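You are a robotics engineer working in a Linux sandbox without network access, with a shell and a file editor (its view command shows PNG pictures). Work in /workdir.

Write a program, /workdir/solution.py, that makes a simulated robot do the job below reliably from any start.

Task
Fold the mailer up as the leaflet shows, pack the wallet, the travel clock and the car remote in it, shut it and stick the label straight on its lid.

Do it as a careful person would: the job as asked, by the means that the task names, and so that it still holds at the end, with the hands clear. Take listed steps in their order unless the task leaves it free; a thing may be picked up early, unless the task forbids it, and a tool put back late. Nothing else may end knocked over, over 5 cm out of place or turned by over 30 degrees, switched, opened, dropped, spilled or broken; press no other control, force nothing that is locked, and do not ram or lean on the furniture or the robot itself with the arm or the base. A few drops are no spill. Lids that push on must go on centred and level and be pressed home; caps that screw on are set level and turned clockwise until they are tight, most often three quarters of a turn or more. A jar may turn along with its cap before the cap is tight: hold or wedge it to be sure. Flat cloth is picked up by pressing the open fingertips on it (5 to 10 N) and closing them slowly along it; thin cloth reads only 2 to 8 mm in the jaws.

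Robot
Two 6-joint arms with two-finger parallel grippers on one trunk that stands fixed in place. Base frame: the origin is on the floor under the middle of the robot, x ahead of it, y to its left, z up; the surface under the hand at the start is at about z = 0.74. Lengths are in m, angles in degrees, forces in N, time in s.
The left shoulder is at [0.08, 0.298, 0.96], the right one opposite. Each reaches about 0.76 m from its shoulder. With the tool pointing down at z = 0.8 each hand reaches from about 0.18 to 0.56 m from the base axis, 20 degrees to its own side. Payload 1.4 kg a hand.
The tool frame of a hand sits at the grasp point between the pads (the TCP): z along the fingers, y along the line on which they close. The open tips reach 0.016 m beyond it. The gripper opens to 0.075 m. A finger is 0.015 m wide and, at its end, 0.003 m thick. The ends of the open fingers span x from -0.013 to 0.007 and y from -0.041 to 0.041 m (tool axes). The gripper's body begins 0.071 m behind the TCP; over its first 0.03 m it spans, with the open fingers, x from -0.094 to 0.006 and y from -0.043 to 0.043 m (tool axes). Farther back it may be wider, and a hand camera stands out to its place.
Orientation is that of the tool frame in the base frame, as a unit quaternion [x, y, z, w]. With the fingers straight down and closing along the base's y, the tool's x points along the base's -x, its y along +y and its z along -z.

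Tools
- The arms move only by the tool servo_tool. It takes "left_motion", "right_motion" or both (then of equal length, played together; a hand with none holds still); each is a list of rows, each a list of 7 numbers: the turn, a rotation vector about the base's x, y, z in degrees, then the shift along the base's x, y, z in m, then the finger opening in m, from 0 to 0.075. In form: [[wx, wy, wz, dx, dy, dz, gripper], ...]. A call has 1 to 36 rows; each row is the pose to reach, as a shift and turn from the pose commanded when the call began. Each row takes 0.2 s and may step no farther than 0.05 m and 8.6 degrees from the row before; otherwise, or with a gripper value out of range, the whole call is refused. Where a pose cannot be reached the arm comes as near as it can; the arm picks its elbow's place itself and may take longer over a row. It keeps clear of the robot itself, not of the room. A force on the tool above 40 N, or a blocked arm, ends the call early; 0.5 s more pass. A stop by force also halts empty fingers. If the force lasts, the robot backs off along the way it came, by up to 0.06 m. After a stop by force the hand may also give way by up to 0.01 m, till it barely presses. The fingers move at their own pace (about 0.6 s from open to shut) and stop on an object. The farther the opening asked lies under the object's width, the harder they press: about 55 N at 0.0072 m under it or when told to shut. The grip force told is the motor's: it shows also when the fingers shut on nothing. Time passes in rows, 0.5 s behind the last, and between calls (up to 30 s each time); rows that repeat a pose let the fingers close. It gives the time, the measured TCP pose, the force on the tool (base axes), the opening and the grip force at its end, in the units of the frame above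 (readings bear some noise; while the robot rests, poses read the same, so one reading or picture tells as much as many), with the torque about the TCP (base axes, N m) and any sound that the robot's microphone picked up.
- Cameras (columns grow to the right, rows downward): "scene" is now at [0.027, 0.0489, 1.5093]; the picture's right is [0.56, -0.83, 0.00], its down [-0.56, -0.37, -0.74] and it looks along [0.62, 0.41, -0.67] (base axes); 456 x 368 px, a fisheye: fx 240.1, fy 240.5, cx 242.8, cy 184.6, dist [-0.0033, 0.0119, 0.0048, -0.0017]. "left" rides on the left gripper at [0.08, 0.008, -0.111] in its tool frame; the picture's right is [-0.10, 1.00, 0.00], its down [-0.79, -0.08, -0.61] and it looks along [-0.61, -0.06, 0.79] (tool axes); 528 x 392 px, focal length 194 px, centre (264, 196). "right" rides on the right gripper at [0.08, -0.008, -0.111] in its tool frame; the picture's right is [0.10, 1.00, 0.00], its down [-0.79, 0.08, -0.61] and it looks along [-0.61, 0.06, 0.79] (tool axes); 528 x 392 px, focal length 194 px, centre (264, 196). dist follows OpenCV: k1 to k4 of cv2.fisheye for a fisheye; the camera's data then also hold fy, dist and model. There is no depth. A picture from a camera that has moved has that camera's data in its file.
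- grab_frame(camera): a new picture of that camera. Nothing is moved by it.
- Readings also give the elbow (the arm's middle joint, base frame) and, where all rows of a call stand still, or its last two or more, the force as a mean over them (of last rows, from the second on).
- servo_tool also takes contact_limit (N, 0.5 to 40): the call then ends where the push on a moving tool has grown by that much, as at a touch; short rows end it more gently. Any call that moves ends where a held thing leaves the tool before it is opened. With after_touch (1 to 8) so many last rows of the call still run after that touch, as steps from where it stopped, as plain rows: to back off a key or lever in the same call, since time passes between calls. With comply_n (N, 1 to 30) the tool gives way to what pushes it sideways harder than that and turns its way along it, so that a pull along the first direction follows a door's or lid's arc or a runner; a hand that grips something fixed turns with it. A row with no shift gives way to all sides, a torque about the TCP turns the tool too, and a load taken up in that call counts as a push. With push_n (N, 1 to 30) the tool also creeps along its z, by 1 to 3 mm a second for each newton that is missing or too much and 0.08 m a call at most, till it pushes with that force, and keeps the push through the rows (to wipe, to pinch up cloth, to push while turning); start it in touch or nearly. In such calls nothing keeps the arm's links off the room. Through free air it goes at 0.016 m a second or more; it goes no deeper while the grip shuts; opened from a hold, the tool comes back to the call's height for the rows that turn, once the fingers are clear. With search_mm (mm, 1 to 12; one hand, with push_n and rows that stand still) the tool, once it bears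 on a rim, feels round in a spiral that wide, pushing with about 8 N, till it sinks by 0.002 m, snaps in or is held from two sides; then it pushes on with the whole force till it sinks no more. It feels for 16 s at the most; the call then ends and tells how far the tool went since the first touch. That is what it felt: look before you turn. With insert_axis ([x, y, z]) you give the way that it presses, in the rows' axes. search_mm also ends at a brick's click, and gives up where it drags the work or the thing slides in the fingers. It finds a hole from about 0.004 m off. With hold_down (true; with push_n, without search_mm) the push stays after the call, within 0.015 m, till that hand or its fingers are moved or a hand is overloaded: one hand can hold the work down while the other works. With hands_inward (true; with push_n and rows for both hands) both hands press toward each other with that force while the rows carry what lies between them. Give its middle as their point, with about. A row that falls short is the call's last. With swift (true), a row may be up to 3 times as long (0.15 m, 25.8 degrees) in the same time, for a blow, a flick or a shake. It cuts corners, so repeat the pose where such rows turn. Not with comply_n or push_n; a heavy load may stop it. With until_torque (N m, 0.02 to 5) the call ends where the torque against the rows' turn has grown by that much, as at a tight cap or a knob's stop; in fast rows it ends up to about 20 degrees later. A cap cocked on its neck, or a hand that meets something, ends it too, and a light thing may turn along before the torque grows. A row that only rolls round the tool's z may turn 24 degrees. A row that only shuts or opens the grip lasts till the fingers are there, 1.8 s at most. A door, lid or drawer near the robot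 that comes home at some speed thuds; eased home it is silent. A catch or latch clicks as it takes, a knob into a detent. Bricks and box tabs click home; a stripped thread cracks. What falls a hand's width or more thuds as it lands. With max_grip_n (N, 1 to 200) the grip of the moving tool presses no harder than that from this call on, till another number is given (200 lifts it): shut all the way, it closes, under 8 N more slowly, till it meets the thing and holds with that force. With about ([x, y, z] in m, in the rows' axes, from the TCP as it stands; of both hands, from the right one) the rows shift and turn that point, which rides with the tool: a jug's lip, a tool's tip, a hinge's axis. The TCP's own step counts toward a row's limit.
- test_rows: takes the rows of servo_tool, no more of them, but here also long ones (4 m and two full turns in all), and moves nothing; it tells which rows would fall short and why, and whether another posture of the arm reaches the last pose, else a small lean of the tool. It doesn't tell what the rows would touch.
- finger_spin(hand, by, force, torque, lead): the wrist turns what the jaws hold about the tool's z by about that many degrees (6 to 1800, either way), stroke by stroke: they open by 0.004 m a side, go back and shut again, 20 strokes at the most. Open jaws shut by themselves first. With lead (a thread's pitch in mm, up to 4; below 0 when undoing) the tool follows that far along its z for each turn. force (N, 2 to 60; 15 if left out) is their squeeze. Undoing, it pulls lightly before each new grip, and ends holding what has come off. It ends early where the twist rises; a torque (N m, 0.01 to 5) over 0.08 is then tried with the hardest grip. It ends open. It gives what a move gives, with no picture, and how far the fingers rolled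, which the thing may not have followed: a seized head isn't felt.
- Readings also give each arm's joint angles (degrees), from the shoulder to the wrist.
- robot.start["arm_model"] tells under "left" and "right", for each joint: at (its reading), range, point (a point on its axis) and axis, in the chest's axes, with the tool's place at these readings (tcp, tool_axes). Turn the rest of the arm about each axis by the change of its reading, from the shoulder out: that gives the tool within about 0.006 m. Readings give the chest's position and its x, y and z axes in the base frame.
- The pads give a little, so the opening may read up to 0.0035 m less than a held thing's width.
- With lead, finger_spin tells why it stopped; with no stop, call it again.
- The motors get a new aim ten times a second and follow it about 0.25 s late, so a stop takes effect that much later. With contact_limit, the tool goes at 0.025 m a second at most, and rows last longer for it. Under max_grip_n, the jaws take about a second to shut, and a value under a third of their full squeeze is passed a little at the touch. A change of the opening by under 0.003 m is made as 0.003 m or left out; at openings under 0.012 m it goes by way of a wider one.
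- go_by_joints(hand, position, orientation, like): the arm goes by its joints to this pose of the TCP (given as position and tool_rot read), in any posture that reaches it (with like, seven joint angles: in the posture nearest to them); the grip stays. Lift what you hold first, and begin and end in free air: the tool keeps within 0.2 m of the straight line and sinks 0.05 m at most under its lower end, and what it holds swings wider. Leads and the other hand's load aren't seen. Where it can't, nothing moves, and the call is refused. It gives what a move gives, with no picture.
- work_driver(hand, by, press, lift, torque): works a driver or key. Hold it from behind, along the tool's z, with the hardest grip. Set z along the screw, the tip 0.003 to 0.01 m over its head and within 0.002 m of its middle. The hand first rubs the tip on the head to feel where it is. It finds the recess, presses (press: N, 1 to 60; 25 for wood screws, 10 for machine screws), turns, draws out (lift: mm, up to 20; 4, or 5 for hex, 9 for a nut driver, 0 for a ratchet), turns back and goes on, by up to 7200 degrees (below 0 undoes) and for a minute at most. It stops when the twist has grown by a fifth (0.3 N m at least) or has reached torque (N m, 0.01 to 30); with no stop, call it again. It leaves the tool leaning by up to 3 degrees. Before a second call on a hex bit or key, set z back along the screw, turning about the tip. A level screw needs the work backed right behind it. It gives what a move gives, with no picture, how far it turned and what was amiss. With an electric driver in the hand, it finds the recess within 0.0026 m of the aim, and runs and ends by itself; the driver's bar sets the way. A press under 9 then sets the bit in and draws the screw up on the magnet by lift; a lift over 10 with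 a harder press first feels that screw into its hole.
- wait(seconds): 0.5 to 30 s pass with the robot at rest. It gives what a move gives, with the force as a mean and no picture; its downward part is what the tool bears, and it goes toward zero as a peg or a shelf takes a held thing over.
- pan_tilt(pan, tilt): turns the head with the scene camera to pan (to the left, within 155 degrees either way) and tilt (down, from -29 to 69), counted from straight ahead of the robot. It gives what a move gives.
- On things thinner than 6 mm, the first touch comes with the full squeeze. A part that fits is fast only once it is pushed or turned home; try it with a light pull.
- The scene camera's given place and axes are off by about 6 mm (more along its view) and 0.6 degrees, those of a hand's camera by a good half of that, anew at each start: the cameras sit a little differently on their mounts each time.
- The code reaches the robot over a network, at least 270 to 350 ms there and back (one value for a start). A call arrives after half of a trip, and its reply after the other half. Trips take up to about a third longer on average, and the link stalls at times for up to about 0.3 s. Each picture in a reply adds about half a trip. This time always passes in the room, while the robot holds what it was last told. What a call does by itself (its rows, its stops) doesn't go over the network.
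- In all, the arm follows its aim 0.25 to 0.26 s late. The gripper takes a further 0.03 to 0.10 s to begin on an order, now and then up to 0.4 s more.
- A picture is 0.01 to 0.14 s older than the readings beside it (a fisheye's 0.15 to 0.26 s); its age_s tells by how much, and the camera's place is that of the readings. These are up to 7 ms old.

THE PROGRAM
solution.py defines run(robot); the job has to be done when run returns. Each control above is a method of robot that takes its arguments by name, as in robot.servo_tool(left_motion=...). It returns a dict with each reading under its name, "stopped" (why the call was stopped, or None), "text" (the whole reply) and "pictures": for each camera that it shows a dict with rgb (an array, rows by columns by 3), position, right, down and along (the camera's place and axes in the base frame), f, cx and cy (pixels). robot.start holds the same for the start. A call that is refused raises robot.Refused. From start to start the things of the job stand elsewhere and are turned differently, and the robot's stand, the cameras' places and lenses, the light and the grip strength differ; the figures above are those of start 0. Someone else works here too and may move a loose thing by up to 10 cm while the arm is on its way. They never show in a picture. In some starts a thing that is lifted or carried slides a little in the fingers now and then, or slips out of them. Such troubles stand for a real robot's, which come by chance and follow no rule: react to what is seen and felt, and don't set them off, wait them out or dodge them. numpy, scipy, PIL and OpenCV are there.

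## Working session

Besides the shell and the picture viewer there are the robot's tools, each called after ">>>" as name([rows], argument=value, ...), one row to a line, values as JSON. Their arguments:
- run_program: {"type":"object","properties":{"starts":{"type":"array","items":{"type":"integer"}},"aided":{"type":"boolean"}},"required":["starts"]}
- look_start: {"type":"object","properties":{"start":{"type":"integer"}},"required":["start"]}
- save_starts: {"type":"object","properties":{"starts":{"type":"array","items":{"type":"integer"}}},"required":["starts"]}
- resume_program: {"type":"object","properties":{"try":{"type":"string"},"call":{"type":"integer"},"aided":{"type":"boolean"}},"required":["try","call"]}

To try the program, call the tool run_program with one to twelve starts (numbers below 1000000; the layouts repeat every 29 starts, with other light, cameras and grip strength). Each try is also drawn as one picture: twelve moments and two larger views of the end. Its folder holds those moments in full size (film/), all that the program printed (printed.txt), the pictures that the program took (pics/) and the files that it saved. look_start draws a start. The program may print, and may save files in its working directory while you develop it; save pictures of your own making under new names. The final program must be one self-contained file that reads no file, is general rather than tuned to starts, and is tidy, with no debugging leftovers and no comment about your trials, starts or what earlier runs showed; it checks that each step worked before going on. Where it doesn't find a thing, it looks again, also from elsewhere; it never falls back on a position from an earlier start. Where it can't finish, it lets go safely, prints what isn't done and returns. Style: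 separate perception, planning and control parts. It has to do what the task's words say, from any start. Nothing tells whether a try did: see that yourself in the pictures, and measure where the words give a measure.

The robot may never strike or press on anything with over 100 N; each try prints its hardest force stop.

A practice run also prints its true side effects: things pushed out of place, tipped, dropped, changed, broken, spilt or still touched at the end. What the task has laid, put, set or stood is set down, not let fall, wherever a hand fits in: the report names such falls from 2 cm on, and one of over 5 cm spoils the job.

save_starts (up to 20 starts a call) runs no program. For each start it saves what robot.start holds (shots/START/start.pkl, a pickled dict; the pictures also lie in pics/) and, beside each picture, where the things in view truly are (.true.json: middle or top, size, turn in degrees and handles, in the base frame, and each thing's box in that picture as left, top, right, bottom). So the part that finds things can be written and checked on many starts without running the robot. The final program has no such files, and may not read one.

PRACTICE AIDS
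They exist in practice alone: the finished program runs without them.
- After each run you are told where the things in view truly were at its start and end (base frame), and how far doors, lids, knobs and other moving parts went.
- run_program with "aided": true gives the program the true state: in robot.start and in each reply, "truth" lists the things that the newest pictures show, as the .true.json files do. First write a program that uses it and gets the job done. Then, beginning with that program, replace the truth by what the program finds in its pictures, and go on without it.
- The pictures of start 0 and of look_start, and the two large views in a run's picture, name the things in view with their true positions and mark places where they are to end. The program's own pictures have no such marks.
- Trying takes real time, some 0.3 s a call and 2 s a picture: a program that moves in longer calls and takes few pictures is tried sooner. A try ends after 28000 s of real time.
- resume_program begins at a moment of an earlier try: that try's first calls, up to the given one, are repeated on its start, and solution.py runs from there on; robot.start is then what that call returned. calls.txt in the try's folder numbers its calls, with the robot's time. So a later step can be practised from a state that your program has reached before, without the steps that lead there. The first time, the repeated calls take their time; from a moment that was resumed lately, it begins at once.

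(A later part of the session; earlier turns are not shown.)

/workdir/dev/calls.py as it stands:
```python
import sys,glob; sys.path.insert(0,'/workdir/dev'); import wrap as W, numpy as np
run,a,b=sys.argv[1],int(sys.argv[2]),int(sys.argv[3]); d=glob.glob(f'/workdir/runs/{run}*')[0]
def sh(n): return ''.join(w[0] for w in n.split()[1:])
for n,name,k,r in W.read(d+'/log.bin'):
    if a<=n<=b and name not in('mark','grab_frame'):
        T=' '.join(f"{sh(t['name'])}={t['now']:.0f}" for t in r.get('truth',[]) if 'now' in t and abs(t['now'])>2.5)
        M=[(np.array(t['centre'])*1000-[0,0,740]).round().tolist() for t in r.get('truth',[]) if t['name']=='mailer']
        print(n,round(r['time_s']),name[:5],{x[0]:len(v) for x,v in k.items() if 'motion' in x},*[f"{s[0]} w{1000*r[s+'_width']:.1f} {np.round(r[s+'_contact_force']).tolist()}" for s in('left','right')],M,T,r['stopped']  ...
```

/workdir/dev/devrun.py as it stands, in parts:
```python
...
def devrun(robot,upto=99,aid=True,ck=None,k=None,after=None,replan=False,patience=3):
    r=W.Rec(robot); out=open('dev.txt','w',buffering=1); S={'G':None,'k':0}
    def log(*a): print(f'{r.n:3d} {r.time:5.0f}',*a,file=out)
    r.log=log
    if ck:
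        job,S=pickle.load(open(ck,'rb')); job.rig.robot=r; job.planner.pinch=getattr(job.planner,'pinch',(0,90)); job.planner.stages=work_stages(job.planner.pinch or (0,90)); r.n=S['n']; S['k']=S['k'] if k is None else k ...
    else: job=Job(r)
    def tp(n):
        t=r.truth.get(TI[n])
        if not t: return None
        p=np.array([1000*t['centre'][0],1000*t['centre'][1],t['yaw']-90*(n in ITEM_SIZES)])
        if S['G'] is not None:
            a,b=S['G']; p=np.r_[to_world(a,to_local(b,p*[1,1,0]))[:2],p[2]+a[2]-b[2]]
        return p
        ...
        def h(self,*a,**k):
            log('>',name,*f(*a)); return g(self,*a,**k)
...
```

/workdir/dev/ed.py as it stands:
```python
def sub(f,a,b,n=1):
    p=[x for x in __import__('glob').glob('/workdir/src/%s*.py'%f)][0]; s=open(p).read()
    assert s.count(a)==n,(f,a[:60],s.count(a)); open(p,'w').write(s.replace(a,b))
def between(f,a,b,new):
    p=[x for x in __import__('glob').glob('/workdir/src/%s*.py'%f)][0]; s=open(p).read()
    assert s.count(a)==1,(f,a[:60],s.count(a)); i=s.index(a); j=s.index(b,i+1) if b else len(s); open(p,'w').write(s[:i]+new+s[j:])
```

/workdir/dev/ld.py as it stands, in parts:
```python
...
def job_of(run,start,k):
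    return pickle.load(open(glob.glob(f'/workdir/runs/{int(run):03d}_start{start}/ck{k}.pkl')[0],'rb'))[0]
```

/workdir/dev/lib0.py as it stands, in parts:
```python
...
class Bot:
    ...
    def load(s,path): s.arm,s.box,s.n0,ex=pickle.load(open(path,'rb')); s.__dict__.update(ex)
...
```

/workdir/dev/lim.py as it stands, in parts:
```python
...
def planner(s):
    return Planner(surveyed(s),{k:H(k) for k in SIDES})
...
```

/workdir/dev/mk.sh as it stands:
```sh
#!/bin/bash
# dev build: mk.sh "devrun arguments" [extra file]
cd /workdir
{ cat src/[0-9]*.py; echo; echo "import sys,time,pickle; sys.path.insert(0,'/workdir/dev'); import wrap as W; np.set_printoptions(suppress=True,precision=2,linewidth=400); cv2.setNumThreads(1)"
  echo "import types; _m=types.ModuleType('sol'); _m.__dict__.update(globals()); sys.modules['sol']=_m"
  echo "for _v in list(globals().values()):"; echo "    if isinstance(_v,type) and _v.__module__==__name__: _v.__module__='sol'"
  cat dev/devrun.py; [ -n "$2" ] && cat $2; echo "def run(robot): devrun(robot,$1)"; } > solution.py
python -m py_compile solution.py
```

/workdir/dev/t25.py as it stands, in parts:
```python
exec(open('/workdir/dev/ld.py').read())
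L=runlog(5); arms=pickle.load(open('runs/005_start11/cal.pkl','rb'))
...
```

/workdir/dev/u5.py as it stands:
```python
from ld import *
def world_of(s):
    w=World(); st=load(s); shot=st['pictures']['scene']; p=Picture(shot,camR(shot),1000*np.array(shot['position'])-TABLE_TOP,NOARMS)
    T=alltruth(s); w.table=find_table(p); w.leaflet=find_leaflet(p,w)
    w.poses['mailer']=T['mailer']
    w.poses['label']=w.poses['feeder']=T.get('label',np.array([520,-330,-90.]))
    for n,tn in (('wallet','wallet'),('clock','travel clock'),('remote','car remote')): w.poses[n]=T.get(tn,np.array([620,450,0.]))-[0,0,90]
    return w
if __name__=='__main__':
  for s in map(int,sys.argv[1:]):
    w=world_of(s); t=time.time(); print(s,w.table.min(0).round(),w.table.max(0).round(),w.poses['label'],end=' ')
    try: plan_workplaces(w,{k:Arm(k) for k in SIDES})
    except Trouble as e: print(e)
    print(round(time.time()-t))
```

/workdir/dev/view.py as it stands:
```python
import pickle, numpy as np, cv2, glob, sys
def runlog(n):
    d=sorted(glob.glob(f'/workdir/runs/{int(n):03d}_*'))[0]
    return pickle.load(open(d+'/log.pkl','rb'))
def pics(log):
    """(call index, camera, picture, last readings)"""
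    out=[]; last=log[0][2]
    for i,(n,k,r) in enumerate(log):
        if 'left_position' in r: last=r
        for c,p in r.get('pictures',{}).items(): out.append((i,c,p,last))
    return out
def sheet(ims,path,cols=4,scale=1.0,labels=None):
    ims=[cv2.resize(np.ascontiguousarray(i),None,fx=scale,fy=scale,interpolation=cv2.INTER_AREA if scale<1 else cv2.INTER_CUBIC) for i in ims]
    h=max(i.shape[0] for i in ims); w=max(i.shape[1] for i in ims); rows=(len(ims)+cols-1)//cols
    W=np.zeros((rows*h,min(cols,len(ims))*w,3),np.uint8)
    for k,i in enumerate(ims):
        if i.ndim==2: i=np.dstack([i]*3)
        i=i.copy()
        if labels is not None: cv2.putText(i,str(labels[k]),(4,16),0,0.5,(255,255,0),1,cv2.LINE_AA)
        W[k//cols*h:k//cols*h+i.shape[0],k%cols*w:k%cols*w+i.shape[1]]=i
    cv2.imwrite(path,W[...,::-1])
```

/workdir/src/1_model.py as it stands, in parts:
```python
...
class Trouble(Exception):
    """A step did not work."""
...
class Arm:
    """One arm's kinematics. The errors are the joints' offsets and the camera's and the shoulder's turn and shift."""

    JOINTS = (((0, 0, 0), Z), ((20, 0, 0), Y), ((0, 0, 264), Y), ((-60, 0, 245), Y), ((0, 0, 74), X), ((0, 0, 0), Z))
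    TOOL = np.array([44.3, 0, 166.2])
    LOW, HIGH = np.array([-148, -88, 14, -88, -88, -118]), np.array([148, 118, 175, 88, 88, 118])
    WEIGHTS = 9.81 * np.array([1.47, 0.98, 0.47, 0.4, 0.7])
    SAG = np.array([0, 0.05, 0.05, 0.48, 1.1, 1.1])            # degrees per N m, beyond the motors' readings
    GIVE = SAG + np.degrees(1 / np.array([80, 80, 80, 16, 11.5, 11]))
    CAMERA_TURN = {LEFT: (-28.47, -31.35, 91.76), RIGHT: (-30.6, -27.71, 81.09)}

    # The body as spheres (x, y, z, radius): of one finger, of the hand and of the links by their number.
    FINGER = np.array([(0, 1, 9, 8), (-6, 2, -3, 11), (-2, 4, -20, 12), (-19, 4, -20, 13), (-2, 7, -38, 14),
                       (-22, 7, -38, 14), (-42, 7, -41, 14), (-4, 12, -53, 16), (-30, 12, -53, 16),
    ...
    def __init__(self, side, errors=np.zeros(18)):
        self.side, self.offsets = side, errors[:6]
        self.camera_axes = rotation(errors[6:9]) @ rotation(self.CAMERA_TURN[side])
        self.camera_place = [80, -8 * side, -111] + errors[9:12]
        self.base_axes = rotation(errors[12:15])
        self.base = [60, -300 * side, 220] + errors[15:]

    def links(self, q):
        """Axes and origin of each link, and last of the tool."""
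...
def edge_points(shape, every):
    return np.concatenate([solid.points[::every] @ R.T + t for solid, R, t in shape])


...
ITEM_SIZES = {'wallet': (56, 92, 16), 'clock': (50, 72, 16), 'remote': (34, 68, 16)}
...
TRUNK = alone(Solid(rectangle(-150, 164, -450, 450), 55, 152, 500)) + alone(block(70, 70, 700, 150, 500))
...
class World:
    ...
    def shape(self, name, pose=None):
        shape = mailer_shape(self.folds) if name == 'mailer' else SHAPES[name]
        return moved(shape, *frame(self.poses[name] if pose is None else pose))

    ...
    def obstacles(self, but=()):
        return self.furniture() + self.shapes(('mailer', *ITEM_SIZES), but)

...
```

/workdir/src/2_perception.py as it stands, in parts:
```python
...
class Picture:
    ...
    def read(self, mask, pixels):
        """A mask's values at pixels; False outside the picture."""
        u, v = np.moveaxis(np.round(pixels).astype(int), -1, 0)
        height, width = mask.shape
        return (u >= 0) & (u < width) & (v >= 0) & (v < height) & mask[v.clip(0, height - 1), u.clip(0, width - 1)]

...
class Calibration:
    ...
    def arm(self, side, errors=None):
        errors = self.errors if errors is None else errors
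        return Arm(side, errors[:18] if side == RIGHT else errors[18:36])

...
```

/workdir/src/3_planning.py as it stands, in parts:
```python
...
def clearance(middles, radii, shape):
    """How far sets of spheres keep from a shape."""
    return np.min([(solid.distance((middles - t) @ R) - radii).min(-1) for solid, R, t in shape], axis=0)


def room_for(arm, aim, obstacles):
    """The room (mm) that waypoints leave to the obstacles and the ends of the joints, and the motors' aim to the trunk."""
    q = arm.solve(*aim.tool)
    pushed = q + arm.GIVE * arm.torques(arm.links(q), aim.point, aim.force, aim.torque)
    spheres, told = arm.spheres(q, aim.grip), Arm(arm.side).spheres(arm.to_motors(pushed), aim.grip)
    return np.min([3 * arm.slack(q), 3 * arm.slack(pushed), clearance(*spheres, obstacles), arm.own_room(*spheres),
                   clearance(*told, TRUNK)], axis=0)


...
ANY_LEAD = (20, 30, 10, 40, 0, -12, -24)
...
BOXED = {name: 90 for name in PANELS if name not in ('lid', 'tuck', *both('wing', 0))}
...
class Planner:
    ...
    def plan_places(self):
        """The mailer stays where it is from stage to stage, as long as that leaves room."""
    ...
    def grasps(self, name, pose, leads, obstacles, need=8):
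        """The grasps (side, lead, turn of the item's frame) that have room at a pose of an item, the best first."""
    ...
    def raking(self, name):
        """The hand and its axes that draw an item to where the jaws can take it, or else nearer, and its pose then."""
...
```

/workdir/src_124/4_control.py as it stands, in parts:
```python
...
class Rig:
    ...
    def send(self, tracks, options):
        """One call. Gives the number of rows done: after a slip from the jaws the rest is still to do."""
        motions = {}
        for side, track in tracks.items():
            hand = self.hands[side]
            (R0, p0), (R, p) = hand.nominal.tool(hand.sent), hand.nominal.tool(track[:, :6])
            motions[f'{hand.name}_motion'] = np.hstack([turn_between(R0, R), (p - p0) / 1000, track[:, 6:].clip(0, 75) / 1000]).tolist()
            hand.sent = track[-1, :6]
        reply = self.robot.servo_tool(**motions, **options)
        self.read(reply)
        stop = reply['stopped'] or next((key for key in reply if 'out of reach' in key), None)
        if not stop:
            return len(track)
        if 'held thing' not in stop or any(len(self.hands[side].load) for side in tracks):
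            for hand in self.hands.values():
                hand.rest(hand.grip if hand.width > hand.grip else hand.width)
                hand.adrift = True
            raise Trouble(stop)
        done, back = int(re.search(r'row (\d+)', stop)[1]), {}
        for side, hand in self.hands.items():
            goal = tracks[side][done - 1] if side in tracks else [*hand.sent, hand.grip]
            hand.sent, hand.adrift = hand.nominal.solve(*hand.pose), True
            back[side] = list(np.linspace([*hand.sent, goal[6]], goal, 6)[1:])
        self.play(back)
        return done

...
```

```bash
cd /workdir; cat > /tmp/e4.py <<'EOF'
exec(open('/workdir/dev/ed.py').read())
sub(3,"                   clearance(*told, TRUNK)], axis=0)","                   2 * (clearance(*told, TRUNK) - arm.caution)], axis=0)")
sub(1,"        self.base = [60, -300 * side, 220] + errors[15:]\n","        self.base = [60, -300 * side, 220] + errors[15:]\n        self.caution = 0                    # how much farther than its shape demands it is to keep from the trunk\n")
sub(4,'''            raise Trouble(stop)
''','''                hand.arm.caution += 4 * stop.startswith(f'{hand.name} hand out of reach')
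            raise Trouble(stop)
''')
sub(1,"    TOOL = np.array([44.3, 0, 166.2])\n","    TOOL = np.array([44.3, 0, 166.2])\n")
EOF
python /tmp/e4.py
python - <<'EOF'
s=open('/workdir/dev/ld.py').read()
s=s.replace("    return pickle.load(open(glob.glob(f'/workdir/runs/{int(run):03d}_start{start}/ck{k}.pkl')[0],'rb'))[0]","    job=pickle.load(open(glob.glob(f'/workdir/runs/{int(run):03d}_start{start}/ck{k}.pkl')[0],'rb'))[0]\n    for s,h in job.hands.items(): h.arm.side=s; h.arm.caution=0\n    return job")
open('/workdir/dev/ld.py','w').write(s)
s=open('/workdir/dev/devrun.py').read()
s=s.replace("job,S=pickle.load(open(ck,'rb')); ","job,S=pickle.load(open(ck,'rb')); [(setattr(h.arm,'side',s),setattr(h.arm,'caution',0)) for s,h in job.hands.items()]; ")
open('/workdir/dev/devrun.py','w').write(s)
EOF
cat > dev/n4.py <<'EOF'
from ld import *
import multiprocessing as mp,os
job=job_of(124,15,2); job.planner.plan_places(); P=job.planner; w=job.world
def one(a):
    name,x,y,yaw,boxed=a
    for n in ITEM_SIZES: w.poses.pop(n,None)
    w.poses[name]=np.array([x,y,yaw],float); w.poses['mailer']=P.places['pack' if boxed else 'prise']; w.folds.update({n:(BOXED.get(n,0) if boxed else 0) for n in w.folds})
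    if clearance(edge_points(w.shape(name),2),0,w.shape('mailer'))<3: return '.'
    if P.grasps(name,w.poses[name],ANY_LEAD,w.obstacles(but=(name,))): return 'g'
    try: side,axes,end=P.raking(name)
    except Trouble: return 'X'
    return 'r' if P.grasps(name,end,ANY_LEAD,w.obstacles(but=(name,))) else 'p'
ys=range(-600,601,100)
with mp.Pool(2) as p:
    for boxed in (1,):
      for name in ('remote','wallet'):
        print(name,boxed,list(ys))
        for x in (205,220,240):
            print(x,' '.join(''.join(p.map(one,[(name,x,y,yaw,boxed) for yaw in (0,45,90,135)])) for y in ys),flush=True)
EOF
cd dev; time OMP_NUM_THREADS=1 timeout 560 python n4.py
```

```text
remote 1 [-600, -500, -400, -300, -200, -100, 0, 100, 200, 300, 400, 500, 600]
205 gggg gggg rrrr rrrr rrrr rrrr rrrr rrrr rrrr rrrr rrrr gggg gggg
220 gggg gggg rgrg rgrg rgrg rgrg rgrg rgrg rgrg rgrg rgrg gggg gggg
240 gggg gggg gggg gggg gggg ggrg ggrg ggrg ggrg gggg gggg gggg gggg
wallet 1 [-600, -500, -400, -300, -200, -100, 0, 100, 200, 300, 400, 500, 600]
205 gggg gggg rrrr rrrr rrrr rrrr rrrr rrrr rrrr rrrr rrrr gggg gggg
220 gggg gggg rgrg rgrg rgrg rgrg rgrg rgrg rgrg rgrg rgrg gggg gggg
240 gggg gggg gggg gggg gggg ggrg ggrg ggrg ggrg gggg gggg gggg gggg
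real	1m43.773s
user	2m55.283s
sys	0m0.367s
```

```bash
cd /workdir; for d in runs/124_start*; do echo -n "$(basename $d): "; grep "press " $d/dev.txt | awk '{printf "%s:%s/%s/%s/%s ", substr($4,1,1),$5,$6,$7,$8}'; echo; done; grep -h "passed its limit" runs/124*/dev.txt | cut -c1-120; python dev/calls.py 124_start23 310 324 | cut -c1-200
```

```text
124_start15: 
124_start21: r:30/9.4/F31/i89.0 l:30/9.4/F28/i89.1 
124_start23: r:30/9.4/F27/i89.4 l:30/9.4/F29/i102.9 l:31/9.1/F30/i108.2 l:30/9.4/F28/i108.6 l:31/9.1/F28/i89.4 
124_start25: r:30/9.4/F36/i88.8 l:30/9.4/F25/i89.4 
124_start26: r:30/9.4/F29/i89.2 l:30/9.4/F24/i89.5 
124_start28: r:30/9.4/F25/i89.3 l:30/9.4/F31/i89.5 
124_start34: r:30/9.4/F30/i89.2 l:30/9.4/F32/i89.5 
124_start35: r:30/9.4/F29/i89.0 l:30/9.4/F27/i89.1 
124_start37: r:30/9.4/F26/i89.5 l:30/9.4/F29/i89.3 
124_start47: r:30/9.4/F30/i89.2 l:30/9.4/F26/i89.5 
124_start7: r:30/9.4/F28/i88.9 l:30/9.4/F29/i88.8 
322   944    STOP stopped in row 22 (left hand): the force on the tool passed its limit at 40 N (the readings are from a
322   944    INTERRUPTED stopped in row 22 (left hand): the force on the tool passed its limit at 40 N (the readings are
310 897 servo {'l': 36} l w52.9 [1.0, 2.0, 0.0] r w2.1 [-2.0, 0.0, 17.0] [[389.0, 20.0, 2.0]] liw=85 fw=89 low=68 lfe=87 lbe=87 riw=90 row=90 rwt=90 rbe=89 bw=88 
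311 904 servo {'l': 36} l w20.2 [-0.0, -0.0, 1.0] r w2.1 [0.0, 0.0, 0.0] [[391.0, 21.0, 2.0]] liw=134 low=90 lbe=90 lfe=90 fw=89 riw=90 row=90 rwt=90 rbe=89 bw=88 stopped in row 28 (left hand): the he
312 906 servo {'r': 5, 'l': 5} l w20.0 [-2.0, 3.0, 7.0] r w2.1 [0.0, 2.0, 17.0] [[390.0, 20.0, 1.0]] liw=134 low=90 lbe=90 lfe=90 fw=89 riw=90 row=90 rwt=90 rbe=89 bw=88 
313 908 servo {'l': 15} l w15.9 [-1.0, 0.0, 0.0] r w2.1 [1.0, 1.0, 0.0] [[391.0, 20.0, 2.0]] liw=128 low=90 lbe=90 lfe=90 fw=89 riw=90 row=90 rwt=90 rbe=89 bw=88 stopped in row 6 (left hand): the held
314 910 servo {'r': 5, 'l': 5} l w15.6 [-5.0, 1.0, 4.0] r w2.1 [-2.0, 0.0, 17.0] [[391.0, 20.0, 1.0]] liw=128 low=90 lbe=90 lfe=90 fw=89 riw=90 row=90 rwt=90 rbe=89 bw=88 
315 913 servo {'l': 9} l w15.3 [-1.0, -0.0, 8.0] r w2.1 [-1.0, 1.0, 17.0] [[391.0, 20.0, 2.0]] low=90 liw=124 lbe=90 lfe=90 fw=89 riw=90 row=90 rwt=90 rbe=89 bw=88 
316 915 servo {'l': 28} l w8.2 [-0.0, -1.0, 1.0] r w2.1 [1.0, 0.0, 0.0] [[393.0, 21.0, 2.0]] low=90 liw=122 lbe=90 lfe=90 fw=89 riw=90 row=90 rwt=90 rbe=89 bw=88 stopped in row 5 (left hand): the held
317 917 servo {'r': 5, 'l': 5} l w8.2 [1.0, 0.0, 11.0] r w2.1 [1.0, 2.0, 17.0] [[392.0, 21.0, 2.0]] low=90 liw=121 lbe=90 lfe=90 fw=89 riw=90 row=90 rwt=90 rbe=89 bw=88 
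318 927 servo {'l': 23} l w14.5 [-2.0, -0.0, 29.0] r w2.1 [1.0, 2.0, 16.0] [[393.0, 21.0, 1.0]] low=90 liw=103 lbe=89 lfe=89 fw=89 riw=90 row=90 rwt=90 rbe=89 bw=88 
319 932 servo {'l': 36} l w10.0 [-1.0, -0.0, -1.0] r w2.1 [0.0, 0.0, 1.0] [[394.0, 21.0, 2.0]] lbe=90 low=90 liw=114 lfe=90 fw=89 riw=90 row=90 rwt=90 rbe=89 bw=88 stopped in row 17 (left hand): the h
320 934 servo {'r': 5, 'l': 5} l w10.3 [0.0, 1.0, 20.0] r w2.1 [0.0, 1.0, 16.0] [[394.0, 20.0, 2.0]] low=90 liw=110 lbe=90 lfe=90 fw=89 riw=90 row=90 rwt=90 rbe=89 bw=88 
321 939 servo {'l': 19} l w14.1 [-1.0, 0.0, 30.0] r w2.1 [1.0, 0.0, 16.0] [[394.0, 20.0, 2.0]] liw=108 low=90 lbe=90 lfe=90 fw=89 riw=90 row=90 rwt=90 rbe=89 bw=88 
322 944 servo {'l': 36} l w8.5 [0.0, 1.0, 2.0] r w2.1 [-0.0, 0.0, 1.0] [[397.0, 20.0, 2.0]] low=90 liw=112 lbe=90 lfe=90 fw=89 riw=90 row=90 rwt=90 rbe=89 bw=88 stopped in row 22 (left hand): the forc
323 948 servo {'l': 13} l w22.7 [2.0, 1.0, -4.0] r w2.1 [-1.0, -2.0, 2.0] [[393.0, 23.0, 2.0]] lfe=89 fw=89 liw=96 low=87 riw=90 row=90 rwt=90 lbe=89 rbe=89 bw=88 
324 952 servo {'r': 13} l w22.6 [1.0, -1.0, -0.0] r w16.1 [2.0, 2.0, -1.0] [[392.0, 23.0, 1.0]] lfe=89 liw=96 low=87 rwt=90 lbe=89 riw=90 row=90 fw=89 rbe=89 bw=88 
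```

```bash
cd /workdir; grep -h -A12 "== 12" runs/124_start21/dev.txt | cut -c1-200; dev/mk.sh "aid=False,patience=8"; cd dev; NOISE=1 timeout 400 python mock.py 15 23 2>&1 | tail -12
```

```text
430  1191 == 12 shut the lid
437  1231    trim [-0.9  0.3] > [-0.9  0.3] F 2.3>2.3 fr=90 ba=90 rw=88 tu=116 lw=75 > fr=90 ba=90 rw=88 tu=116 lw=75
440  1244    trim [-1.5] > [-1.5] F 4.0>4.0 fr=90 ba=91 rw=89 li=71 tu=116 lw=89 > fr=90 ba=91 rw=89 li=71 tu=116 lw=89
447  1260 look ['lid'] [415.  -8. -86.] moved [ 4. -4.  4.] true fr=89 ba=91 rw=89 li=91 tu=88 lw=89 | est  | err [0.6 1.7 0.1]  sh 0.76 0.1s 
447  1260 == 13 stick the label on
449  1265 close label True 0.77 scene err [-0.3 -1.3 -0.4] err [ 0.6 -0.1  0.4]
452  1276 close label False 0.03 scene err [11.6  1.   0.4] err [11.6  1.   0.4]
463  1307 look [] [415.  -8. -86.] moved [-1. -2. -0.] true fr=89 li=92 | est ba=89 lw=90 rw=90 | err [-0.3  1.7 -0.1]  sh 0.68 0.1s 
466  1307 label [ 0.6 -3.4 -0.6] 0.82 [17.  -0.2 73. ] -1 tilt 3 [0.811, 0.814]
475  1368 > back_off
478  1368 end fr=89 lo=90 rt=90 ro=90 lt=90 ri=89 li=90 ba=91 li=91 tu=88 [17.  -0.2 72. ] -1 tilt 2 [0.811, 0.814]
479  1376 END OK
The label is on the lid, turned by 0 degrees.
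15 11/0 95/1 177/13 276/0 425/1 493/1 711/2 893/3 969/1 1051/3 1097/2 1208/1 1280/0 1384/1 calls 313 raki rem>[ 367. -373.] wal>[445. 400.] drag rem>[432.  -3.] clo>[346. 478.] clo>[432.  63.] wal>[425.  29.]
    (0, 90) {'prise': (395, 55, -98), 'front': (395, 55, -98), 'back': (395, 55, -98), 'walls': (395, 95, -90), 'right': (380, 75, -82), 'left': (380, -5, -98), 'pack': (425, 35, -90), 'shut': (410, 15, -90)} {'stick the labe:F5r': 4, 'stick the labe:F6r': -7}
The label is on the lid, turned by 0 degrees.
23 11/0 86/1 112/7 212/0 368/4 437/1 654/2 836/4 919/2 963/1 1005/1 1115/1 1187/0 1291/1 calls 290 drag rem>[557. 326.] rem>[432.  -3.] clo>[432.  63.] wal>[425.  29.]
    (0, 90) {'prise': (365, 95, -90), 'front': (395, 95, -90), 'back': (395, 95, -90), 'walls': (395, 95, -90), 'right': (380, 95, -82), 'left': (380, -5, -98), 'pack': (425, 35, -90), 'shut': (410, 15, -90)} {'stick the labe:F7r': -7}
```

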